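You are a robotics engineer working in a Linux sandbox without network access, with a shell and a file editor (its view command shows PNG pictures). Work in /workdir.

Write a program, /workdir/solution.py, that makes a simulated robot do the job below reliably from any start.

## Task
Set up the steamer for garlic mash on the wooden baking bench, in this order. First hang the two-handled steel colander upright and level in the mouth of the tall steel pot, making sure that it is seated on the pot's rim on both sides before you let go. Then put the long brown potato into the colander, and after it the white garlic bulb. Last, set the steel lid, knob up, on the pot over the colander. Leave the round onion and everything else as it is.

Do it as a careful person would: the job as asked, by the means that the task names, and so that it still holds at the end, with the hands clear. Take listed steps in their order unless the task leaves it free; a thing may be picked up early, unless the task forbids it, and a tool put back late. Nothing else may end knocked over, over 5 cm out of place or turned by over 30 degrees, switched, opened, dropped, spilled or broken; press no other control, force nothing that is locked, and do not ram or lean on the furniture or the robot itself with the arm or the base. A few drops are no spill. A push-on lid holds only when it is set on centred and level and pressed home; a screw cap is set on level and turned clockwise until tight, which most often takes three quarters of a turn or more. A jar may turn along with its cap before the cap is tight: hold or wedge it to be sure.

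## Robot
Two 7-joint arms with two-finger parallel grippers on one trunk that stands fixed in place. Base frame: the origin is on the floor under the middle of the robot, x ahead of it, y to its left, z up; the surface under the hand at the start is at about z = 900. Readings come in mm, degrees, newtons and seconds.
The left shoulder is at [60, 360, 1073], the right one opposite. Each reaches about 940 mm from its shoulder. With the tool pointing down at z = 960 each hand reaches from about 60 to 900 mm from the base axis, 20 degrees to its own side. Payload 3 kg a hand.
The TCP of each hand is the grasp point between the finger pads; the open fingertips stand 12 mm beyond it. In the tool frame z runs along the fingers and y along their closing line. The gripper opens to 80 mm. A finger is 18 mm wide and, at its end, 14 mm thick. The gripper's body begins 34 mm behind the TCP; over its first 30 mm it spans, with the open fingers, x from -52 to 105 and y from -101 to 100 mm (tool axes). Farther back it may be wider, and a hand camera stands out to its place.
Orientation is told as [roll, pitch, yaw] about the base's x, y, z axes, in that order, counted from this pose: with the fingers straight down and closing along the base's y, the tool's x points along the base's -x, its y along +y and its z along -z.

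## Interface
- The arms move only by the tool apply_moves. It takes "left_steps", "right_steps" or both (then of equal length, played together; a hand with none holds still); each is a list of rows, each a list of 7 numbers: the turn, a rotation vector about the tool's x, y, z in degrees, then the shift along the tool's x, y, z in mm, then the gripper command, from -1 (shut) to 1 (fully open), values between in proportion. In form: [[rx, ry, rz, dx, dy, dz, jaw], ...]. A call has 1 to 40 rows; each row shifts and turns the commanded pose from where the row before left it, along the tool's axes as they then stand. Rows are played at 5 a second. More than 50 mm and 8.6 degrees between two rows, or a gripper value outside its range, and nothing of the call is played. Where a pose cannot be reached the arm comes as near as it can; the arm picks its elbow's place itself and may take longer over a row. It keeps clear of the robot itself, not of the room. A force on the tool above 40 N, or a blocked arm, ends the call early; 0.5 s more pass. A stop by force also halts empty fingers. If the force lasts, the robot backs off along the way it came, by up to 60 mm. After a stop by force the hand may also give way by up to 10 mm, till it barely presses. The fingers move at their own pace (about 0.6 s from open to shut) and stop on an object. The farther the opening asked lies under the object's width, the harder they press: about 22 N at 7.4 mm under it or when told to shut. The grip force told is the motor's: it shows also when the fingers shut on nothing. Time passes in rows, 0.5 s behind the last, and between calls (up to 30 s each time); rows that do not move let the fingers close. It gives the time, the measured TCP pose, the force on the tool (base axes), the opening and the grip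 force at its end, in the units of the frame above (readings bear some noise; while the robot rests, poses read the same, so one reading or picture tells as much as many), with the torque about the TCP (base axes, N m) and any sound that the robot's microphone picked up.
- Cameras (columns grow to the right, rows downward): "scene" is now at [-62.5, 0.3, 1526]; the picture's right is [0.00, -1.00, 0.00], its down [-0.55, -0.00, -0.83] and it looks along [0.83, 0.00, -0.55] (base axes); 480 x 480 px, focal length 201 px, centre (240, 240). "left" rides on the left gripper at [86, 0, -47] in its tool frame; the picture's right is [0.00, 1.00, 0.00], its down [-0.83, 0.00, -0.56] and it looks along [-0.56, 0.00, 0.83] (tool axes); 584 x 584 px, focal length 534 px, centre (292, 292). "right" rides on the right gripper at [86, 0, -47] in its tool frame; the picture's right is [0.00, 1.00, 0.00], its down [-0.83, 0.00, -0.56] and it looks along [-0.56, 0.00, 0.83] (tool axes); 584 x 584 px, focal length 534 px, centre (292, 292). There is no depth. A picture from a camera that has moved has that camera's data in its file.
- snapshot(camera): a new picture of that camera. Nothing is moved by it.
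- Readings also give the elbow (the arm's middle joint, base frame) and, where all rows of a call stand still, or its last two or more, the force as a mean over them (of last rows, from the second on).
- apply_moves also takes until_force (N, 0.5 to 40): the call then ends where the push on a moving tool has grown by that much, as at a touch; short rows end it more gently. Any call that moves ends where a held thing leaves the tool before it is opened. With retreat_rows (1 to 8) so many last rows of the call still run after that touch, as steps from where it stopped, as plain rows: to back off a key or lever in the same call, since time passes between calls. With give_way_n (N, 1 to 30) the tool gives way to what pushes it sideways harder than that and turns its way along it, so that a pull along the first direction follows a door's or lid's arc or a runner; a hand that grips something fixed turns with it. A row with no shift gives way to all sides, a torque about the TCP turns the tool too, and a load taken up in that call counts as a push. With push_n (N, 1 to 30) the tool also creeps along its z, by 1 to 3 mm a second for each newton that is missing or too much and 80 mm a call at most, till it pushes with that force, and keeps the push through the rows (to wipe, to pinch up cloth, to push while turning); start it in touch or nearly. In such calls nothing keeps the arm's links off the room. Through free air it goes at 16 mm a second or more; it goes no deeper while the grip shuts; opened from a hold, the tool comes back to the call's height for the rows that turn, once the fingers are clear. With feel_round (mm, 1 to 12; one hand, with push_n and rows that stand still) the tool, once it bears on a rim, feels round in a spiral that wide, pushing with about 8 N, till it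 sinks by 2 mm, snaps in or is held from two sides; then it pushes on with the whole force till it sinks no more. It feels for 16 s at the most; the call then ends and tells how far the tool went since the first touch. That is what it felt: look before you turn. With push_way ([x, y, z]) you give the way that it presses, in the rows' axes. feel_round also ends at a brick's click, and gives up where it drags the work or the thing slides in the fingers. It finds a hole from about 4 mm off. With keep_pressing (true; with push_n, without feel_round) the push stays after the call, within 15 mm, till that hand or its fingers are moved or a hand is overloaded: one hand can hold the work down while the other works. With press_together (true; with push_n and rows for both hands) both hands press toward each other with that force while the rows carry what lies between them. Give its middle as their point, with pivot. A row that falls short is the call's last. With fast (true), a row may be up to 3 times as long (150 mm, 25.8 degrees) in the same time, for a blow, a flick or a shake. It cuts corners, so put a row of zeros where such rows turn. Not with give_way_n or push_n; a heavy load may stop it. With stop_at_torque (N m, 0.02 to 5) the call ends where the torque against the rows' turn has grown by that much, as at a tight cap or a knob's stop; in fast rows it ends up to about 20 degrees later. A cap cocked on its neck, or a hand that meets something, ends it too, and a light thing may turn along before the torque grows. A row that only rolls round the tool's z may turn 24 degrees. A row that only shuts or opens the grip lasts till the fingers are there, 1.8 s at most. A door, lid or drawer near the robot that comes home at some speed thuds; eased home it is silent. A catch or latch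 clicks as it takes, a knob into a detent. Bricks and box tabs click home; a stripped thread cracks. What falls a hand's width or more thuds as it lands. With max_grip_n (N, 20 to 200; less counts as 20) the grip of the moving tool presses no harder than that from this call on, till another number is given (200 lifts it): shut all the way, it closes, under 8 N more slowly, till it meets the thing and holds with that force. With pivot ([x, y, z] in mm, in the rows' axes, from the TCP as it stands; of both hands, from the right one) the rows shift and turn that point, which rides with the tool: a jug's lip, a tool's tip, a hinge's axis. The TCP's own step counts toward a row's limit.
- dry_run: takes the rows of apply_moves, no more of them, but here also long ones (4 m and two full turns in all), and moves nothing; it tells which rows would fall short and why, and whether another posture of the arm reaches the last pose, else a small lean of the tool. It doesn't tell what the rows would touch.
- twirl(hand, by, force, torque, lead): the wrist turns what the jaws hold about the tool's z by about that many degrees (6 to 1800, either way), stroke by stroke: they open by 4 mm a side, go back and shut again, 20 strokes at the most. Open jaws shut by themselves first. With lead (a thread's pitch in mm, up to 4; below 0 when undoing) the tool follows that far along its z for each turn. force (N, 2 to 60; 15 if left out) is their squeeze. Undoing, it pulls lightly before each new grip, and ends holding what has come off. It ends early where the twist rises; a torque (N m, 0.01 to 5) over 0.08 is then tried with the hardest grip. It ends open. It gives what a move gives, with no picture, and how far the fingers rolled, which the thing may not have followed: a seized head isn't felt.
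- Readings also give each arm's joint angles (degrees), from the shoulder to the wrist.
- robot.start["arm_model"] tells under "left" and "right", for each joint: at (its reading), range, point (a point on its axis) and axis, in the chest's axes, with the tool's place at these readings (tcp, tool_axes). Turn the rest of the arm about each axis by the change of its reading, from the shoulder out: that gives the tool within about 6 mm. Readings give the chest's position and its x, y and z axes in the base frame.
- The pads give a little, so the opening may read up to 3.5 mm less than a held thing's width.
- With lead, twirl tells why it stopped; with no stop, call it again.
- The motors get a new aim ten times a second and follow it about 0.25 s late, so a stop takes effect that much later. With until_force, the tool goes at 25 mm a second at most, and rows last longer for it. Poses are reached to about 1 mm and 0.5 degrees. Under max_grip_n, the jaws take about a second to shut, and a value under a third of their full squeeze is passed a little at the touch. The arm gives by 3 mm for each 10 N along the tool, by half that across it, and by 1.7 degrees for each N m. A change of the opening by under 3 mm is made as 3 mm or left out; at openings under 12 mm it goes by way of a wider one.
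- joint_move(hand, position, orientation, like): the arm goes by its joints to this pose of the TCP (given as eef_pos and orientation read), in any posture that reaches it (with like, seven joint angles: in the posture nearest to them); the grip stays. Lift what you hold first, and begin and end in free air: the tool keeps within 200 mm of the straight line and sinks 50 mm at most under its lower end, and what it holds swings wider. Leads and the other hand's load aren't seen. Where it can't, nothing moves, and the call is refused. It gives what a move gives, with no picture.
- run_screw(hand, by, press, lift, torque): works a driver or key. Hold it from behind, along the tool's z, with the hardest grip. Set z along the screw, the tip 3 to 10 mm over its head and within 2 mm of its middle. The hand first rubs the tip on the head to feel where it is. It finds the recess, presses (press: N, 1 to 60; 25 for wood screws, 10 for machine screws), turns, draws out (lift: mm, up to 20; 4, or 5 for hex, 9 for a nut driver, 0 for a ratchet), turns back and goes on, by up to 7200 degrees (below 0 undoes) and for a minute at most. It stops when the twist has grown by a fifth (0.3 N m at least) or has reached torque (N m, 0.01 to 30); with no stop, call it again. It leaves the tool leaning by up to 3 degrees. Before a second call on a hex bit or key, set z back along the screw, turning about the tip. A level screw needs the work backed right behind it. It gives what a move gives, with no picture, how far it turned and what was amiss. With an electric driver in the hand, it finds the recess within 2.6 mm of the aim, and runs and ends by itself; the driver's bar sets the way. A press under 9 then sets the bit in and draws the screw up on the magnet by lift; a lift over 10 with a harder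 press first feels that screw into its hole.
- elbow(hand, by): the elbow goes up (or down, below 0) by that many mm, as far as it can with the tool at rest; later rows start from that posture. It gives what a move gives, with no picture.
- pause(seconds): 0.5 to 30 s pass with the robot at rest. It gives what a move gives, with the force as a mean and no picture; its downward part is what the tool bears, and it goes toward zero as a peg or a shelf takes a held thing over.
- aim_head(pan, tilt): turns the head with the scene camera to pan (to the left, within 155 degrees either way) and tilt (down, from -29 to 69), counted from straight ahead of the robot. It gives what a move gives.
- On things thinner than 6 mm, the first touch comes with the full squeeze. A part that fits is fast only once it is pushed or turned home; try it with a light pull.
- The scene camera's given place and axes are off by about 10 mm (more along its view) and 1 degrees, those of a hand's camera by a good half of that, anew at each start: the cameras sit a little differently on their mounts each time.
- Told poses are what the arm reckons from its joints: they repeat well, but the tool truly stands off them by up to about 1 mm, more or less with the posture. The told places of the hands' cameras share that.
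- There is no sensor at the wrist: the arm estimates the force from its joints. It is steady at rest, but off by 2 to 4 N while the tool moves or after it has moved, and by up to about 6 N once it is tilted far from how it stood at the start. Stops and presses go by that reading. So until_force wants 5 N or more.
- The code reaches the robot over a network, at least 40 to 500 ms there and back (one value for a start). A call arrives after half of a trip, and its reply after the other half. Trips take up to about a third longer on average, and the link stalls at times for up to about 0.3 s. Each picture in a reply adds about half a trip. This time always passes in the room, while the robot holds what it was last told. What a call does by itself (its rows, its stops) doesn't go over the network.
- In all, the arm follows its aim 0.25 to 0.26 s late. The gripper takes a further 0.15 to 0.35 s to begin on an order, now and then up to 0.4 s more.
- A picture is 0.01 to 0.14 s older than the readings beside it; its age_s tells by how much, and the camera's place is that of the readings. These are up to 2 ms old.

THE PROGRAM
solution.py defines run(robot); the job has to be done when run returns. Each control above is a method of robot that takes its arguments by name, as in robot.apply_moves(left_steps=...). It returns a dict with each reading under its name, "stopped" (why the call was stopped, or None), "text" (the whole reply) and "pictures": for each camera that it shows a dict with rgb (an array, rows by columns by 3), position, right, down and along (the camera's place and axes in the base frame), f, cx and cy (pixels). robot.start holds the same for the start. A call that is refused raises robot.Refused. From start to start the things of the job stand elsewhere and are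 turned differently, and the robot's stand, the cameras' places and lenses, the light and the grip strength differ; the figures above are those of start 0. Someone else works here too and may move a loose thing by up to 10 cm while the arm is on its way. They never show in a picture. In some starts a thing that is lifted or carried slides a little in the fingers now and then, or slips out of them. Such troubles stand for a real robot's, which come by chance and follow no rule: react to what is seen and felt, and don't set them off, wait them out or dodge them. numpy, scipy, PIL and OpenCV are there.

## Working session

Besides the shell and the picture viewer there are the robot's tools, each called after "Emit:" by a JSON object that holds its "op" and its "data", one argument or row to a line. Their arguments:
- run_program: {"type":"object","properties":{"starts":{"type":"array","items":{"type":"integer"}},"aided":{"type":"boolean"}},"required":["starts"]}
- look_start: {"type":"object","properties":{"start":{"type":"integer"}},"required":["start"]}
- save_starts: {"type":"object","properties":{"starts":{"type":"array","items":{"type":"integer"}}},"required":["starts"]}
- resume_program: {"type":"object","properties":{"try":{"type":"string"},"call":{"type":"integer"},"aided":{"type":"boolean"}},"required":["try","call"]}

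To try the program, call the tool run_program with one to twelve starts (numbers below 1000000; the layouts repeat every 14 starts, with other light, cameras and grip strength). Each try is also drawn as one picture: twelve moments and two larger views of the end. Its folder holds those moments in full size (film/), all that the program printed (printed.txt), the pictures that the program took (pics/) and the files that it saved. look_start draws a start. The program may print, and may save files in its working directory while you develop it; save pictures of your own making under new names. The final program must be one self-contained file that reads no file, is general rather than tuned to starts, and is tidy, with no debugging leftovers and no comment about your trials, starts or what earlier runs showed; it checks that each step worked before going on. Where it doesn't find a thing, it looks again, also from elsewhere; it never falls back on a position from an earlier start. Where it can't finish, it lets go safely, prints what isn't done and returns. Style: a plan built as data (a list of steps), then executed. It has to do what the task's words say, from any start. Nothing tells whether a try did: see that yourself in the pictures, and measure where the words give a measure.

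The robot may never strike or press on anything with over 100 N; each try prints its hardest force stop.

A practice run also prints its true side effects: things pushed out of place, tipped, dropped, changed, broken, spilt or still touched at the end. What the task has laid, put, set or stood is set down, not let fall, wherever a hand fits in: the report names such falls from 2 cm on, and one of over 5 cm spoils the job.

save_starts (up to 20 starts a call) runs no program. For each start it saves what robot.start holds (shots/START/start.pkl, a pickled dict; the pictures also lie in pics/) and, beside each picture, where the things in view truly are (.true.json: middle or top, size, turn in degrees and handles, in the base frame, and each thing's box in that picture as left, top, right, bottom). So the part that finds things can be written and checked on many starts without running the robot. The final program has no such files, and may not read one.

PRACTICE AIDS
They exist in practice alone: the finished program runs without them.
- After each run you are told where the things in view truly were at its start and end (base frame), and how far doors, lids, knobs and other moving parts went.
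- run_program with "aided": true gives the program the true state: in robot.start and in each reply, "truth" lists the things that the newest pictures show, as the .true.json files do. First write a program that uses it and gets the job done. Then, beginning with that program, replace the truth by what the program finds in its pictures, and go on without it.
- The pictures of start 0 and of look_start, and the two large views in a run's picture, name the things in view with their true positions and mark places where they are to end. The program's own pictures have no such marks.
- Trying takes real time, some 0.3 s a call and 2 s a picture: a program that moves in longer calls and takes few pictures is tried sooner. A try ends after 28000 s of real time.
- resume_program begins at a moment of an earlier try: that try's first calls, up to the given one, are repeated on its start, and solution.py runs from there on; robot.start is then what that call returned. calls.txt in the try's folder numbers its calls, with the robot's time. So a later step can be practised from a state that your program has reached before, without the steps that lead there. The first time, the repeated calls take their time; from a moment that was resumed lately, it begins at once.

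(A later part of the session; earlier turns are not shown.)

```bash
cd /workdir; sed -n 401,770p solution.py
```

```text
# ---------------------------------------------------------------- seeing

FINGER_ROW = 0.87
GREY = 0.3
WOOD = (5.0, 0.65, 0.09)
STEEL, WOOD_OVER_STEEL = np.array([0.03, 0.004]), np.array([0.55, 0.068])
WORK_LOW, WORK_HIGH = np.array([250.0, -850.0]), np.array([970.0, 850.0])
MOUNT_PLAY = np.array([5.0, 5.0, 12.0, 0.6, 0.6, 0.6])
NO_SOLIDS = np.empty((0, 5))


def tones_of(rgb):
    """Lightness, warmth and greenness of each pixel, as logarithms, so that the exposure does not matter."""
    smooth = cv2.GaussianBlur(rgb.astype(np.float32), (0, 0), 0.8)
    red, green, blue = np.log(smooth + 12.0).transpose(2, 0, 1)
    return np.dstack([(red + green + blue) / 3, red - blue, green - (red + blue) / 2])


def white_balance(rgb):
    """Gains for red, green and blue that take out a camera's tint: the one under which it sees most grey and wood."""
    tones = tones_of(rgb)[(rgb.min(2) > 25) & (rgb.max(2) < 245)]
    steps = np.array([0.01, 0.004])
    edges = steps[:, None] * np.arange(-40.5, 100.0)
    counts = np.histogram2d(tones[:, 1], tones[:, 2], edges)[0]
    wood = np.roll(cv2.GaussianBlur(counts, (0, 0), 6.0), -np.rint(WOOD_OVER_STEEL / steps).astype(int), (0, 1))
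    scores = (cv2.GaussianBlur(counts, (0, 0), 2.5) * wood)[:81, :81]
    warmth, greenness = steps * (np.array(np.unravel_index(np.argmax(scores), scores.shape)) - 40) - STEEL
    tint = 1.1 * np.array([warmth / 2, greenness, -warmth / 2])
    return np.exp(tint.max() - tint)


class Picture:
    """A picture and its camera's place, corrected by how the camera sits on its mount (a shift and a turn)."""

    def __init__(self, camera, data, mount=None):
        self.camera, self.data, self.is_calibrated = camera, data, mount is not None
        self.position = np.asarray(data["position"], float)
        self.axes = np.column_stack([data["right"], data["down"], data["along"]])
        if self.is_calibrated:
            self.position = self.position + self.axes @ mount[:3]
            self.axes = self.axes @ Rotation.from_rotvec(mount[3:], degrees=True).as_matrix()
        self.middle = np.array([data["cx"], data["cy"]]) - 0.5
        rows, columns = data["rgb"].shape[:2]
        self.limits = np.array([columns - 3.0, rows - 3.0 if camera == "scene" else FINGER_ROW * rows])

    @cached_property
    def tones(self):
        return tones_of(self.data["rgb"])

    @cached_property
    def wood(self):
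        """The usual tones of the bench top in this picture."""
        tones = self.tones_at(self.places(BENCH, 6.0))
        return np.median(np.vstack([tones[(tones[:, 1] > 0.4) & (tones[:, 2] > 0.0)], [WOOD] * 9]), axis=0)

    def edges(self, grain):
        """Edges that are sharp within so many pixels, as vectors of length up to 1 at twice their normal's angle."""
        tones = cv2.GaussianBlur(self.tones, (0, 0), 0.8 * grain)
        slope = (cv2.Sobel(tones, cv2.CV_32F, 1, 0) + 1j * cv2.Sobel(tones, cv2.CV_32F, 0, 1)) * (grain / 8)
        doubled = np.sum(slope ** 2, axis=2)
        steepness = np.sqrt(np.abs(doubled))
        sharpness = np.maximum(steepness - cv2.GaussianBlur(steepness, (0, 0), 3.0 * grain) - 0.001, 0)
        doubled *= np.tanh(sharpness / 0.004) / (np.abs(doubled) + 1e-12)
        return np.dstack([doubled.real, doubled.imag]).astype(np.float32)

    def pixels(self, points):
        local = (points - self.position) @ self.axes
        return self.middle + self.data["f"] * local[..., :2] / np.maximum(local[..., 2:], 1.0)

    def on_plane(self, pixels, z):
        rays = np.insert((pixels - self.middle) / self.data["f"], 2, 1.0, axis=-1) @ self.axes.T
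        return self.position + rays * (z - self.position[2]) / np.minimum(rays[..., 2:], -1e-3)

    def frames(self, pixels):
        return np.all((pixels > 2.0) & (pixels < self.limits), axis=-1)

    def shows(self, points, solids=NO_SOLIDS):
        """Which points lie in the picture and not behind one of the solids."""
        seen = self.frames(self.pixels(points))
        sight = self.position - points
        for x, y, radius, foot, top in solids:
            nearest = np.sum(((x, y) - points[..., :2]) * sight[..., :2], -1) / (np.sum(sight[..., :2] ** 2, -1) + 1e-9)
            first, last = (np.clip((z - points[..., 2]) / sight[..., 2], 0.0, 1.0) for z in (foot, top))
            passing = points[..., :2] + np.clip(nearest, first, last)[..., None] * sight[..., :2]
            seen &= (last <= first) | (np.linalg.norm(passing - (x, y), axis=-1) > radius + 2.0)
        return seen

    def tones_at(self, points):
        return sample(self.tones, self.pixels(points))

    def pixel_size(self, point):
        return np.linalg.norm(point - self.position) / self.data["f"]

    def places(self, z, step, solids=NO_SOLIDS):
        points = level_grid(WORK_LOW, WORK_HIGH, step, z)
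        points = points[self.shows(points)]
        return points[self.shows(points, solids)]


def level_grid(low, high, step, z):
    x, y = np.meshgrid(np.arange(low[0], high[0], step), np.arange(low[1], high[1], step), indexing="ij")
    return np.column_stack([x.ravel(), y.ravel(), np.full(x.size, z)])


def sample(image, pixels):
    """The image's values at an array of pixels."""
    flat = pixels.reshape(-1, 2).astype(np.float32)
    padded = np.pad(flat, ((0, 1024 - len(flat) % 1024), (0, 0))).reshape(-1, 1024, 2)
    values = cv2.remap(image, padded, None, cv2.INTER_LINEAR, borderMode=cv2.BORDER_REPLICATE)
    return values.reshape(-1, *image.shape[2:])[:len(flat)].reshape(*pixels.shape[:-1], *image.shape[2:])


def circle(count):
    return heading(np.linspace(0.0, 360.0, count, endpoint=False))


def peaks(scores, points, spacing, count):
    """The indices of the best scores whose points lie this far apart."""
    found = []
    while len(found) < count and len(scores) and scores.max() > 0:
        found.append(int(np.argmax(scores)))
        scores = np.where(np.linalg.norm(points - points[found[-1]], axis=1) < spacing, 0.0, scores)
    return found


def colourfulness(tones):
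    return np.hypot(tones[..., 1], tones[..., 2])


def steel_edge(inside, outside):
    """How much a change of tones looks like the end of something grey."""
    return np.maximum(colourfulness(outside) - colourfulness(inside), 0) / 0.25 + np.abs(outside - inside)[..., 0] / 1.2


def outline_radii(picture, rim, centres, around):
    """How far out from these centres the steel ends, in the rim's plane."""
    if not rim.beside:
        return np.full((*centres.shape[:-1], len(around)), rim.radius)
    radius, z = rim.beside
    shrink = (picture.position[2] - rim.z) / (picture.position[2] - z)
    return np.maximum(rim.radius, shrink * radius + (1 - shrink) * (picture.position - centres) @ around.T)


def rim_support(pictures, rim, centres, play, solids=NO_SOLIDS, least=32):
    """How well the rim fits the pictures at each of these centres, from 0 to 1, if so many of its 48 points show."""
    around, support, count = circle(48), 0.0, 0
    for picture in pictures:
        points = centres[:, None] + outline_radii(picture, rim, centres, around)[..., None] * around
        seen = picture.shows(points + play * around, solids)
        edge = steel_edge(picture.tones_at(points - play * around), picture.tones_at(points + play * around))
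        support, count = support + np.sum(seen * np.tanh(edge), axis=1), count + seen.sum(1)
    return support / np.maximum(count, least)


def grey_discs(picture, rim):
    """The likeliest grey discs like this rim, best first, as their centres and the rims that they appear to have."""
    step = 5.0 if picture.camera == "scene" else 4.0
    scales = (1.0,) if picture.is_calibrated else (0.94, 1.0, 1.06)
    centres = picture.places(rim.z, step)
    inside = np.vstack([part * rim.radius * heading(np.arange(0, 360, 45) + 100 * part) for part in (0.3, 0.6, 0.85)])
    grey = np.mean(colourfulness(picture.tones_at(centres[:, None] + inside)) < GREY, axis=1)
    centres, grey = centres[grey > 0.55], grey[grey > 0.55]
    rims = [replace(rim, radius=scale * rim.radius) for scale in scales]
    scores = grey * np.array([rim_support([picture], scaled, centres, step) for scaled in rims])
    return [(centres[i], rims[np.argmax(scores[:, i])]) for i in peaks(scores.max(0), centres, 100.0, 2)]


def rim_edge(picture, rim, centre, span, solids):
    """The points within this span of the rim where its steel ends, and how squarely the camera sees each."""
    around, offsets = circle(180), np.linspace(-span, span, 41)
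    outline = centre + outline_radii(picture, rim, centre, around)[:, None] * around
    sight = outline - picture.position
    squareness = np.maximum(np.abs(np.sum(unit(np.cross(np.cross(UP, around), sight)) * around, axis=1)), 0.2)
    outward = (around / squareness[:, None])[:, None]
    points = outline[:, None] + offsets[:, None] * outward
    reach = 1.5 * np.linalg.norm(sight, axis=1)[:, None, None] / picture.data["f"] * outward
    edge = steel_edge(picture.tones_at(points - reach), picture.tones_at(points + reach))
    edge *= np.exp(-0.5 * (offsets / span) ** 2)
    usable = picture.shows(points[:, -1], solids) & (edge.max(1) > 0.25)
    radii = rim.radius + offsets[edge.argmax(1)] / squareness
    return (centre + radii[:, None] * around)[usable], squareness[usable]


def trace_rim(pictures, rim, centre, solids=NO_SOLIDS):
    """Fit a rim to its edge in the pictures: its centre, and the points of the edge that lie on it."""
    growth = 0.03 if pictures[0].is_calibrated else 100.0

    def misfit(x):
        radial = np.hypot(*(points[:, :2] - x[:2]).T) - rim.radius - growth * x[2]
        return np.r_[weights * radial, x[2], 1e-3 * (x[:2] - centre[:2])]

    for span in (9.0, 5.0, 2.5):
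        edges = [rim_edge(picture, rim, centre, span, solids) for picture in pictures]
        points, weights = map(np.concatenate, zip(*edges))
        fit = least_squares(misfit, [*centre[:2], 0.0], loss="cauchy", f_scale=span / 4)
        centre, rim = at_height(fit.x, rim.z), replace(rim, radius=rim.radius + growth * fit.x[2])
    return centre, points[np.abs(fit.fun[:len(points)]) < 1.5]


def has_holes(picture, centre, radius):
    light = picture.tones[..., 0]
    spots = np.abs(light - cv2.medianBlur(cv2.medianBlur(light, 5), 5)) > 0.07
    inside = np.vstack([part * radius * circle(120) for part in np.arange(0.4, 0.8, 0.02)])
    return np.mean(sample(spots.astype(np.float32), picture.pixels(centre + inside))) > 0.026


def spot_rim(picture, rims, place=None):
    """The best of these rims in the picture, as its centre and the points of its edge; else None for both.
    It is told from other rims by its place, where that is known, or by whether there are holes inside it."""
    found = []
    for rim in rims:
        for centre, apparent in grey_discs(picture, rim):
            centre, points = trace_rim([picture], apparent, centre)
            is_it = has_holes(picture, centre, rim.radius) == rim.holes if place is None else apart(centre, place) < 45
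            if is_it and len(points) >= 60:
                fitted = replace(rim, radius=float(np.median(np.linalg.norm(points - centre, axis=1))))
                found.append((rim_support([picture], fitted, centre[None], 1.5)[0], centre, points))
    score, centre, points = max(found, key=lambda option: option[0], default=(0.0, None, None))
    return (centre, points) if score > 0.55 else (None, None)


def locate_rim(pictures, rim, near, within, solids=NO_SOLIDS):
    """The centre of a partly hidden rim that should be near this place; None if it is not seen."""
    centres = level_grid(near - within, near + within + 1.0, 3.0, rim.z)
    scores = rim_support(pictures, rim, centres, 3.0, solids, least=12)
    scores += 0.15 * (np.linalg.norm(centres - near, axis=1) < 7.0)
    centre, points = trace_rim(pictures, rim, centres[np.argmax(scores)], solids)
    return centre if scores.max() > 0.62 and len(points) >= 25 else None


def fit_mount(sightings, rim):
    """How a camera sits on its mount, from (picture, edge points) of one rim; and the worst picture's misfit."""
    edges = [(picture, picture.pixels(points)) for picture, points in sightings]

    def misfits(x):
        traces = [Picture(picture.camera, picture.data, x[:6]).on_plane(pixels, rim.z) for picture, pixels in edges]
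        return [np.hypot(*(trace[:, :2] - x[6:]).T) - rim.radius for trace in traces]

    fit = least_squares(lambda x: np.concatenate([*misfits(x), 2.0 * x[:6] / MOUNT_PLAY]),
                        np.r_[np.zeros(6), sightings[0][1].mean(0)[:2]])
    return fit.x[:6], max(np.mean(np.abs(misfit)) for misfit in misfits(fit.x))


def handle_yaw(picture, vessel, centre):
    """The way that a vessel's handles point; None if they do not show clearly."""
    bar = grid((vessel.bar_at,), np.linspace(-20, 20, 9), (-vessel.bar_below,))
    legs = grid(vessel.bar_at - np.arange(10.0, 23.0, 4.0), (-vessel.leg_at, vessel.leg_at), (-vessel.bar_below,))
    wire = np.vstack([bar, legs])
    across = 7.0 * heading(np.repeat([0.0, 90.0], [len(bar), len(legs)]))
    turns = np.array([turn_z(yaw).T for yaw in range(360)])
    left, *on, right = (picture.tones_at(centre + (wire + part * across) @ turns) for part in (-1, -0.25, 0, 0.25, 1))
    stands_out = np.tanh([np.minimum(steel_edge(tones, left), steel_edge(tones, right)) for tones in on]).mean(0)
    seen = picture.shows(centre + wire @ turns, [(*centre[:2], vessel.radius, centre[2] - 5.0, centre[2])])
    scores = np.mean(stands_out * seen, axis=1).reshape(2, 180).mean(0)
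    best = np.argmax(scores)
    off = wrap(np.arange(180) - best, 180.0)
    weights = np.maximum(scores - 0.7 * scores[best], 0) * (np.abs(off) < 8)
    return best + np.average(off, weights=weights) if scores[best] > 1.25 * scores[np.abs(off) > 12].max() else None


def lump_outline(picture, lump, centres, yaw, count):
    """The pixels of the outlines that the lump would show at these places."""
    stretch = turn_z(yaw) * lump.half
    eye = (picture.position - centres) @ np.linalg.inv(stretch).T
    near = 1.0 / np.sum(eye ** 2, axis=-1)[..., None, None]
    first = unit(np.cross(eye, heading(0.0)))
    second = unit(np.cross(eye, first))
    ring = circle(count)[:, :1] * first[..., None, :] + circle(count)[:, 1:2] * second[..., None, :]
    on_ball = near * eye[..., None, :] + np.sqrt(np.abs(1 - near)) * ring
    return picture.pixels(centres[..., None, :] + on_ball @ stretch.T)


def outline_support(picture, edges, outlines):
    """How well an edge runs along each point of the outlines."""
    along = unit(np.roll(outlines, -1, axis=-2) - np.roll(outlines, 1, axis=-2))
    doubled = np.stack([along[..., 1] ** 2 - along[..., 0] ** 2, -2 * along[..., 0] * along[..., 1]], axis=-1)
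    return np.sum(sample(edges, outlines) * doubled, axis=-1) * picture.frames(outlines)


def best_loop(rewards, bend_cost):
    """The column for each row that gathers the most reward on a closed way, shifting by one column a row at most."""
    rows, columns = rewards.shape
    total, came_from = np.zeros(columns), []
    for row in np.tile(rewards, (3, 1)):
        options = np.stack([np.r_[-np.inf, total[:-1]] - bend_cost, total, np.r_[total[1:], -np.inf] - bend_cost])
        came_from.append(np.arange(columns) + options.argmax(0) - 1)
        total = options.max(0) + row
    way = [int(np.argmax(total))]
    for back in came_from[:0:-1]:
        way.append(back[way[-1]])
    return np.array(way[::-1][rows:2 * rows])


def trace_lump(picture, edges, lump, thing):
    """Follow the edge round a likely lump: a score for a closed edge of its shape, its skin's roughness, its place."""
    pixel = picture.pixel_size(thing.pos)
    outline = lump_outline(picture, lump, thing.pos, thing.yaw, 96)
    loops = outline + np.arange(-11.0, 11.1, 0.75)[:, None, None] * unit(outline - outline.mean(0)) / pixel
    support = outline_support(picture, edges, loops)
    way = best_loop(support.T, 0.15), np.arange(len(outline))
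    traced, support = loops[way], support[way]

    def misfit(x):
        model = lump_outline(picture, lump, at_height(x, thing.pos[2]), thing.yaw + x[2], 48).astype(np.float32)
        return np.array([pixel * cv2.pointPolygonTest(model, point, True) for point in traced.tolist()] + [0.01 * x[2]])

    fit = least_squares(misfit, [*thing.pos[:2], 0.0], lambda x: np.column_stack(
        [misfit(x + step) - misfit(x - step) for step in 0.5 * np.eye(3)]), loss="soft_l1", max_nfev=8)
    weakest = min(np.roll(support, -first)[:24].mean() for first in range(0, len(support), 8))
    inside = traced.mean(0) + np.arange(0.1, 0.7, 0.05)[:, None, None] * (traced - traced.mean(0))
    light = picture.tones[..., 0]
    roughness = np.mean(np.abs(sample(light - cv2.GaussianBlur(light, (0, 0), 3.0 / pixel), inside)))
    score = (support.mean() + weakest) / 2 - 0.15 * max(0.0, np.sqrt(np.mean(fit.fun ** 2)) - 2.2)
    return score, roughness, Thing(at_height(fit.x, thing.pos[2]), wrap(thing.yaw + fit.x[2], 180.0))


def likely_lumps(picture, lump, centres):
    """The places among these where the lump fits best, traced."""
    core = 0.55 * lump.half[1] * np.vstack([circle(8), np.zeros(3)])
    tones = np.median(picture.tones_at(centres[:, None] + core), axis=1) - picture.wood
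    centres = centres[np.all((tones > lump.least_tones) & (tones < lump.most_tones), axis=1)]
    if not len(centres):
        return []
    pixel = picture.pixel_size(picture.on_plane(picture.middle, centres[0, 2]))
    grain, play = max(1.0, 0.75 / pixel), 3.5 / pixel
    edges = picture.edges(grain)
    spread = np.tanh(cv2.GaussianBlur(edges, (0, 0), play) * (0.8 + play / grain))
    yaws = np.arange(0.0, 180.0, 22.5) if lump.is_long else np.zeros(1)
    scores = np.array([outline_support(picture, spread, lump_outline(picture, lump, centres, yaw, 24)).mean(1)
                       for yaw in yaws])
    return [trace_lump(picture, edges, lump, Thing(centres[i], yaws[np.argmax(scores[:, i])]))
            for i in peaks(scores.max(0), centres, 30.0, 4)]


class BareWood:
    """A map of where the bench top was seen to be bare."""
    CELL = 8.0

    def __init__(self):
        rows = len(np.arange(WORK_LOW[0], WORK_HIGH[0], self.CELL))
        self.cells = level_grid(WORK_LOW, WORK_HIGH, self.CELL, BENCH).reshape(rows, -1, 3)
        self.bare = np.zeros(self.cells.shape[:2], bool)
        self.to_clutter = self.to_clutter_or_edge = np.zeros(self.bare.shape, np.float32)

    def add(self, picture, solids):
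        """Take in a picture. The solids hide what lies behind them, and what they stand on counts as bare."""
        tones = picture.tones_at(self.cells) - picture.wood
        wood = np.all((tones > (-0.8, -0.25, -0.05)) & (tones < (0.5, 0.22, 0.05)), axis=-1)
        wood &= picture.shows(self.cells, solids)
        self.bare |= cv2.morphologyEx(wood.astype(np.uint8), cv2.MORPH_OPEN, np.ones((3, 3), np.uint8)) > 0
        free = self.bare.copy()
        for x, y, radius, _, _ in solids:
            free |= np.linalg.norm(self.cells[..., :2] - (x, y), axis=-1) < radius + 20.0
        free = cv2.morphologyEx(free.astype(np.uint8), cv2.MORPH_CLOSE, np.ones((3, 3), np.uint8))
        free[:int(np.median(np.argmax(free[:, free.any(0)], axis=0)))] = 0
        before_bench = np.cumsum(free, axis=0) == 0
        self.to_clutter, self.to_clutter_or_edge = (
            self.CELL * cv2.distanceTransform(mask.astype(np.uint8), cv2.DIST_L2, 5)
            for mask in (free | before_bench, free))

    def room(self, points, to_edge=False):
        """How far each point is, as seen from above, from what is not known to be bare."""
        distances = self.to_clutter_or_edge if to_edge else self.to_clutter
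        return sample(distances, ((points[:, :2] - WORK_LOW) / self.CELL)[:, ::-1])


# ---------------------------------------------------------------- planning round the things

SAFE_HEIGHT = 1122.0
```

```bash
cd /workdir; sed -n 771,1140p solution.py; python3 -m pyflakes solution.py 2>&1 | head
```

```text
LOW_CLUTTER, TALL_CLUTTER = BENCH + 28.0, BENCH + 125.0
HOOK_LEAN, HOOK_OPENING, HOOK_APPROACH = 45.0, 40.0, 60.0
RIM_LEAN, RIM_OPENING = 15.0, 45.0
PICK_APPROACH = 75.0
HAND_LEANS = (0, -15, 15, -30, 30, 36)
NUDGE_HEIGHT = BENCH + 26.0
RELEASE_PLAY = 12.0


def shortfall(gap, wanted):
    return max(0.0, wanted - gap)


def cheapest(options):
    """The possible choices among (cost, choice) pairs, best first."""
    return [choice for cost, choice in sorted(options, key=lambda option: option[0]) if cost < np.inf]


def nearer_hand(point):
    return "left" if point[1] > 0 else "right"


def carrying_hand(bench, name):
    """The hand that reaches best to both a thing and the colander."""
    def stretch(hand):
        distances = [apart(bench.things[end].pos, SHOULDER[hand]) for end in (name, "colander")]
        return max(distances) + 0.15 * min(distances)

    return min(HANDS, key=stretch)


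class Bench:
    """What is known of the bench: where the job's things are, where bare wood was seen, where a hand met something."""

    def __init__(self):
        self.things = {}
        self.bare = BareWood()
        self.bumps = []

    def is_at(self, name, rim):
        return name in self.things and self.things[name].pos[2] == rim.z

    def solids(self, without=()):
        return np.reshape([solid for name, thing in self.things.items() if name not in without
                           for solid in SHAPES[name].solids(thing)], (-1, 5))

    def safe_height(self):
        """The height from which on a hand passes over everything."""
        return np.max(self.solids()[:, 4] + 50.0, initial=SAFE_HEIGHT)

    def note(self, name, thing):
        """Keep a thing's place. The pot and what lies in it are where the hung colander is."""
        before, self.things[name] = self.things.get(name, thing), thing
        if name == "colander" and self.is_at(name, HUNG_RIM):
            for other in LUMPS:
                content = self.things.get(other)
                if is_inside(content, before):
                    self.things[other] = replace(content, pos=content.pos + thing.pos - before.pos)
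            self.things["pot"] = replace(self.things.get("pot", thing), pos=at_height(thing.pos, POT_RIM.z))

    def lumps_in(self, picture, name):
        """Where a picture may show a vegetable, as (score, thing), best first; a score above 0 is a sure one.
        On the bench it takes a smooth skin to tell it from other food, in the colander it does not."""
        lump = SHAPES[name]
        centres = picture.places(BENCH + lump.half[2], 6.0, self.solids(LUMPS))
        found = [(score - 0.55 - 25.0 * max(0.0, roughness - 0.013), thing)
                 for score, roughness, thing in likely_lumps(picture, lump, centres)]
        if self.is_at("colander", HUNG_RIM):
            colander = self.things["colander"]
            centres = level_grid(colander.pos - 72.0, colander.pos + 73.0, 4.0, 0.0)
            centres[:, 2] = bowl_height(colander, centres, 0.35 * lump.half[2]) + lump.half[2]
            centres = centres[(centres[:, 2] < colander.pos[2] - 25.0) & picture.shows(centres)]
            found += [(score - 0.46, thing) for score, _, thing in likely_lumps(picture, lump, centres)]
        return sorted(found, key=lambda option: -option[0])

    def spot(self, picture, name):
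        """Find a thing in a hand's picture and note its place; None if the picture does not show it well."""
        if name in LUMPS:
            thing = next((thing for score, thing in self.lumps_in(picture, name) if score > 0.0), None)
        else:
            centre, _ = spot_rim(picture, RIMS[name])
            yaw = 0.0 if centre is None or name == "lid" else handle_yaw(picture, SHAPES[name], centre)
            thing = None if centre is None or yaw is None else Thing(centre, yaw)
        if thing is not None:
            self.note(name, thing)
        return thing

    def is_unmoved(self, pictures, name):
        """Whether the close pictures of waiting hands show a thing where it was seen from above."""
        pos = self.things[name].pos
        if name in LUMPS:
            places = [seen.pos for score, seen in self.lumps_in(pictures[0], name) if score > -0.17]
        elif name == "lid":
            centres = level_grid(pos - 18.0, pos + 19.0, 3.0, pos[2] + LID.knob_above)
            places = [seen.pos for score, _, seen in likely_lumps(pictures[0], KNOB, centres) if score > 0.6]
        else:
            places = [locate_rim(pictures, STANDING_RIM, pos, 18.0)]
        return any(place is not None and apart(place, pos) < 7.5 for place in places)

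    def hints(self, picture, name):
        """Where the head's picture shows something like this thing; last where another of the job's things is."""
        if name in LUMPS:
            places = [thing.pos for _, thing in self.lumps_in(picture, name)[:2]]
        else:
            places = [centre for centre, _ in grey_discs(picture, RIMS[name][0])]
        others = [thing for other, thing in self.things.items() if other != name]
        return sorted(places, key=lambda place: any(apart(place, thing.pos) < 60.0 for thing in others))

    def gap(self, points, without=()):
        """The least distance of the points from the job's things."""
        x, y, radius, low, high = self.solids(without).T
        out = np.hypot(points[:, :1] - x, points[:, 1:2] - y) - radius
        up = np.maximum(points[:, 2:] - high, low - points[:, 2:])
        gaps = np.hypot(np.maximum(out, 0), np.maximum(up, 0)) + np.minimum(np.maximum(out, up), 0)
        return np.min(gaps, initial=np.inf)

    def clutter_gap(self, points, top):
        """The least distance of the points from where other things may stand, up to this height."""
        return np.hypot(self.bare.room(points), np.maximum(points[:, 2] - top, 0)).min()

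    def crowding(self, poses, width, without=()):
        """What it costs to bring the hand to these poses so near to things; infinite where it would touch."""
        outline = hand_points(width)
        points = np.vstack([pose.place(outline) for pose in poses])
        gap = self.gap(points, without)
        if gap < 4.0 or points[:, 2].min() < BENCH + 4.0:
            return np.inf
        camera = np.vstack([pose.place(HAND_CAMERA) for pose in poses])
        bumps = sum(any(pose.is_near(bump, 15.0, 6.0) for pose in poses) for bump in self.bumps)
        return (4.0 * shortfall(gap, 18.0) + 60.0 * bumps + 6.0 * shortfall(self.clutter_gap(points, LOW_CLUTTER), 16.0)
                + 1.5 * shortfall(self.clutter_gap(points, TALL_CLUTTER), 25.0)
                + 2.0 * shortfall(self.clutter_gap(camera, TALL_CLUTTER), 30.0))


def least(options, more_cost):
    """The (cost, choice) that is cheapest with its further cost, which is worked out only where it can matter."""
    best = np.inf, None
    for cost, choice in sorted(options, key=lambda option: option[0]):
        if cost >= best[0]:
            break
        best = min(best, (cost + more_cost(choice), choice), key=lambda option: option[0])
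    return best


def plan_view(bench, hand, target, distance, tilt, yaw, yaw_weight):
    """The view of the target that is in reach, near to this tilt and yaw, and least blocked."""
    own = [name for name, thing in bench.things.items() if apart(thing.pos, target) < 100.0]

    def blocking(angles):
        pose = view_pose(target, *angles, distance)
        if pose.pos[2] < bench.safe_height() - 12.0 or not reaches(hand, pose):
            return np.inf
        return 4.0 * shortfall(bench.gap(np.linspace(target, pose.place(CAMERA_AT), 25)[5:], own), 35.0)

    _, angles = least(((abs(view_tilt - tilt) + yaw_weight * abs(view_yaw - yaw), (view_yaw, view_tilt))
                       for view_yaw, view_tilt in grid(np.arange(-210, 211, 10), np.arange(0, 61, 5))), blocking)
    if angles is None:
        raise NoView(f"the {hand} hand has no view of a place")
    return view_pose(target, *angles, distance)


def handle_grips(centre, yaw, ahead):
    """Both hands on the bars of the colander's handles, leaning inward so that a finger lies under each bar."""
    return {hand: tool_pose(centre + SIDE[hand] * COLANDER.bar_at * heading(yaw), yaw - 90.0, ahead,
                            -SIDE[hand] * HOOK_LEAN) for hand in HANDS}


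def handle_cost(bench, centre, yaw, ahead):
    """How awkward it is for both hands to hold the colander's handles with its rim at this centre."""
    grips = handle_grips(centre - COLANDER.bar_below * UP, yaw, ahead)
    if abs(yaw - 90.0) > 32.0 or not all(reaches(hand, grip) and reaches(hand, grip.at_height(CARRIED_BAR))
                                         for hand, grip in grips.items()):
        return np.inf
    ways_in = [[grip.backed(part * HOOK_APPROACH) for part in (0.0, 0.5, 1.0)] for grip in grips.values()]
    return sum(bench.crowding(way, HOOK_OPENING, ("colander",)) for way in ways_in)


def plan_seat(bench, leans=(0.0, 10.0, 20.0, 30.0)):
    """The way that the colander's handles shall point in the pot, and how far the hands lean ahead to reach there."""
    centre = at_height(bench.things["pot"].pos, HUNG_RIM.z)
    for yaw, ahead in cheapest((handle_cost(bench, centre, yaw, ahead) + abs(yaw - 90.0) + 2.0 * ahead, (yaw, ahead))
                               for yaw, ahead in grid(np.arange(60, 121, 10), leans)):
        return yaw, ahead
    raise Trouble("the hands cannot take the colander to the pot")


def standing_cost(bench, centre):
    """How near the colander comes to other things, or to the bench's edge, if it stands here."""
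    foot, bowl, rim, handles = (at_height(centre, BENCH + z) + radius * circle(24)
                                for radius, z in ((60, 5), (85, 45), (118, 100), (150, 120)))
    gap = bench.gap(np.vstack([foot, bowl, rim, handles]), ("colander",))
    room = min(bench.bare.room(foot, to_edge=True).min(), bench.bare.room(np.vstack([bowl, rim])).min() + 10.0)
    return np.inf if gap < 5.0 else 4.0 * shortfall(gap, 25.0) + 4.0 * shortfall(room, 35.0)


def plan_turn(bench, ahead):
    """A hand, and the poses along which it carries the colander by its rim to where both hands get at its handles."""
    colander = bench.things["colander"]
    hand = nearer_hand(colander.pos)
    places = []
    for shift in grid(np.arange(-180, 91, 30), np.arange(-120, 121, 30), (0,)):
        on_the_way = max(standing_cost(bench, colander.pos + part * shift) for part in (0.5, 1.0))
        if on_the_way < np.inf:
            costs = {yaw: handle_cost(bench, colander.pos + shift, yaw, ahead) for yaw in np.arange(67.5, 113.0, 7.5)}
            places += [(on_the_way + max(costs[yaw - 7.5], costs[yaw], costs[yaw + 7.5]) + 0.06 * np.linalg.norm(shift)
                        + 0.3 * abs(yaw - 90.0), (shift, yaw)) for yaw in (75.0, 90.0, 105.0)]
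    for shift, yaw in cheapest(places)[:12]:
        short_way = wrap(yaw - colander.yaw, 180.0)
        paths = []
        for turn, off_handle, flip in product((short_way, short_way - np.copysign(180.0, short_way)),
                                              (45, 65, 90, 115, 135, 225, 245, 270, 295, 315), (1, -1)):
            side = colander.yaw + off_handle
            grip = tool_pose(colander.pos + 112.0 * heading(side), wrap(side - 90.0 * flip), aside=-RIM_LEAN * flip)
            path = [grip.backed(-11.5).swung(colander.pos, part * turn).moved(part * shift)
                    for part in np.linspace(0, 1, 7)]
            if all(reaches(hand, pose) and reaches(hand, pose.backed(PICK_APPROACH)) for pose in path):
                crowding = bench.crowding(path, RIM_OPENING, ("colander",))
                paths.append((crowding + 0.4 * abs(turn) + 0.05 * abs(grip.yaw), path))
        for path in cheapest(paths):
            return hand, path
    raise Trouble("there is no room to turn the colander")


def way_out(grip):
    """The poses that a hand passes when it backs off from a grip on the bench and rises."""
    way = [grip.backed(part * PICK_APPROACH) for part in np.linspace(0, 1, 6)]
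    return way + [way[-1].moved(rise * UP) for rise in np.arange(15.0, 121.0, 15.0)]


def off_the_bench(pose, width):
    """This pose, raised as far as it takes to keep the hand off the bench."""
    return pose.moved(shortfall(pose.place(hand_points(width))[:, 2].min(), BENCH + 5.0) * UP)


def plan_pick(bench, hand, name, wrist_yaw):
    """The grip on a vegetable that is most nearly straight from above and clear of the rest, as (cost, grip)."""
    thing, lump = bench.things[name], SHAPES[name]
    middle = thing.pos + lump.grip_above * UP
    skews = (0, -10, 10, -20, 20) if lump.is_long else np.arange(-90, 90, 15)
    options = []
    for skew, half_turns, ahead, aside in product(skews, (-1, 0, 1), HAND_LEANS, (0, -10, 10, -20, 20)):
        grip = off_the_bench(tool_pose(middle, thing.yaw + skew + 180.0 * half_turns, ahead, aside), lump.opening)
        raised = grip.pos[2] - middle[2]
        if raised < 6.0 and reaches(hand, grip) and reaches(hand, way_out(grip)[-1]):
            cost = abs(skew) * lump.is_long + 0.5 * abs(ahead) + 1.2 * abs(aside) + 3.0 * raised
            options.append((cost + 0.02 * abs(grip.yaw - wrist_yaw), grip))
    return least(options, lambda grip: bench.crowding(way_out(grip), lump.opening, (name,)))


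def pushes(bench, name):
    """Ways to push a vegetable, as (cost, push); they cost the more the less open the place is where it ends."""
    thing = bench.things[name]
    skin = SHAPES[name].surface(thing)
    for angle, length in grid(thing.yaw + np.arange(0, 360, 15), (60, 100)):
        push = length * heading(angle)
        swept = np.vstack([skin + part * push for part in (0.3, 0.6, 1.0)])
        if bench.gap(swept, LUMPS) > min(bench.gap(skin, LUMPS), 8.0) - 2.0:
            room = min(bench.gap(skin + push, (name,)), bench.bare.room(skin + push, to_edge=True).min() + 15.0)
            astray = np.mean(bench.bare.room(swept, to_edge=True) < 4.0)
            yield (3.0 * shortfall(room, 70.0) + 5.0 * shortfall(bench.gap(swept, (name,)), 8.0) + 1500.0 * astray
                   + 0.1 * length), push


def plan_nudge(bench, hand, name):
    """A push that brings a vegetable into the open, as (first pose, last pose, opening); None if there is none.
    It is made with the shut fingers or, close under the pot's handle, with the back of one open finger."""
    thing = bench.things[name]
    skin = SHAPES[name].surface(thing)
    styles = [(0.0, 0.0, turn, 0.0) for turn in range(-180, 181, 90)]
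    styles += [(30.0 + 0.5 * abs(skew) + 2.0 * abs(beside), OPEN, turn + skew, beside)
               for turn, skew, beside in product((-270, -90, 90, 270), (0, -15, 15, -30, 30), (0, -8, 8))]
    options = []
    for cost, push in pushes(bench, name):
        way = unit(push)
        behind = at_height(thing.pos - (np.max((thing.pos - skin) @ way) + 24.0) * way, NUDGE_HEIGHT)
        options += [(cost + style_cost + 0.5 * abs(ahead) + 0.02 * abs(bearing(way) + turn),
                     (behind + beside * np.cross(UP, way), push + 10.0 * way, bearing(way) + turn, ahead, opening))
                    for (style_cost, opening, turn, beside), ahead in product(styles, HAND_LEANS)]

    def stroke(fingertip, push, yaw, ahead, opening):
        pose = off_the_bench(tool_pose(fingertip, yaw, ahead), opening)
        closing = pose.axes[:, 1]
        first = pose.moved(-np.sign(closing @ push) * (opening / 2 + 7.0) * (opening > 0) * closing
                           - at_height(6.0 * pose.axes[:, 2], 0.0))
        return first, first.moved(push), opening

    def crowding(choice):
        first, last, opening = stroke(*choice)
        if not all(reaches(hand, pose) and reaches(hand, way_out(pose)[-1]) for pose in (first, last)):
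            return np.inf
        coming = bench.crowding(way_out(first), opening, (name,))
        going = [first.toward(last, part) for part in np.linspace(0, 1, 8)] + way_out(last)
        return coming if coming == np.inf else max(coming, bench.crowding(going, opening, LUMPS))

    _, choice = least(options, crowding)
    return choice and stroke(*choice)


def poses_in_colander(bench, hand, held, width, others=()):
    """The poses in reach that bring the held points as low into the colander as the hand and the other vegetables
    allow, each with the height that is left under them, as (fall, pose)."""
    colander = bench.things["colander"]
    outward = bearing(colander.pos - SHOULDER[hand])
    body = hand_points(width + RELEASE_PLAY)
    for yaw, ahead in grid(outward + np.arange(-200, 201, 20), (12, 5, -5, -12, -20, -28, -36)):
        centred = tool_pose(colander.pos, yaw, ahead)
        if not reaches(hand, centred.moved(-50.0 * heading(outward))):
            continue
        for shift in grid(np.arange(-54, 43, 6), (-4, 0, 4), (0,)) @ turn_z(yaw).T:
            parts, load = centred.place(body) + shift, centred.place(held) + shift
            rise = max(np.max(bowl_height(colander, parts, 2.0) - parts[:, 2]),
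                       np.max(bowl_height(colander, load, 0.0) - load[:, 2]))
            for other in others:
                rise += SHAPES[other].rise_over(bench.things[other], np.vstack([parts, load]) + rise * UP, 3.0)
            fall = load[:, 2].min() + rise - (colander.pos[2] - BOWL_DEPTH)
            pose = centred.moved(shift + rise * UP)
            if fall < 60.0 and reaches(hand, pose) and reaches(hand, pose.at_height(SAFE_HEIGHT)):
                yield fall, pose


def fall_cost(fall):
    return np.maximum(fall, 6.0) ** 2 / 20.0


def garlic_costs(bench, potatoes):
    """What it will cost to set the garlic down beside a potato that lies in the colander in each of these ways."""
    bulb, width = GARLIC.surface(Thing(GARLIC.grip_above * UP)), 2 * GARLIC.half[1]
    low = np.vstack([bulb[bulb[:, 2] >= GARLIC.grip_above][::2], finger_points(width + RELEASE_PLAY)])
    options = poses_in_colander(bench, carrying_hand(bench, "garlic"), bulb, width)
    later = sorted(options, key=lambda option: option[0])[:400]
    falls = np.array([fall for fall, _ in later])
    points = np.reshape([pose.place(low) for _, pose in later], (-1, len(low), 3))
    return [fall_cost(np.min(falls + POTATO.rise_over(potato, points, 6.0), initial=60.0)) for potato in potatoes]


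def plan_place(bench, hand, name, held, width):
    """The pose in the colander for a vegetable, with its fall; the potato leaves a good place free for the garlic."""
    colander = bench.things["colander"]
    others = [other for other in LUMPS if other != name and is_inside(bench.things.get(other), colander)]
    options = list(poses_in_colander(bench, hand, held, width, others))
    costs = np.array([fall_cost(fall) + 0.005 * (pose.lean @ pose.lean) + 0.003 * abs(pose.yaw)
                      for fall, pose in options])
    if name == "potato":
        potatoes = [Thing(pose.place(held).mean(0) - fall * UP, pose.yaw) for fall, pose in options]
        costs += garlic_costs(bench, potatoes)
        costs += [max(0.0, apart(potato.pos, colander.pos) - 32.0) for potato in potatoes]
    for choice in cheapest(zip(costs, options)):
        return choice
    raise Trouble(f"the {hand} hand cannot reach into the colander")


def plan_lid(bench, hand):
    """A grip on the lid's knob, and the same grip turned so that it reaches over the pot."""
    knob = bench.things["lid"].pos + LID.knob_above * UP
    over_pot = at_height(bench.things["colander"].pos, CARRIED_KNOB)
    outward = bearing(over_pot - SHOULDER[hand])
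    without = ("lid", "colander", "pot") if bench.is_at("lid", COVERING_RIM) else ("lid",)
    options = []
    for ahead, half_turn in ((0, 0), (10, 0), (18, 0), (26, 0), (-30, 180), (-42, 180), (-50, 180)):
        end = tool_pose(over_pot, outward - half_turn * SIDE[hand], ahead)
        for turn in np.arange(-90, 91, 15):
            grip = tool_pose(knob, end.yaw + turn, ahead)
            if all(reaches(hand, pose) for pose in (grip, grip.at_height(CARRIED_KNOB), end, end.backed(50.0))):
                way = [grip.moved(rise * UP) for rise in (0.0, 25.0, 50.0, PICK_APPROACH)]
                options.append((abs(ahead) + 0.1 * abs(turn) + bench.crowding(way, OPEN, without), (grip, end)))
    for choice in cheapest(options):
        return choice
    raise Trouble(f"the {hand} hand cannot take the lid to the pot")
python3.13: No module named pyflakes
```

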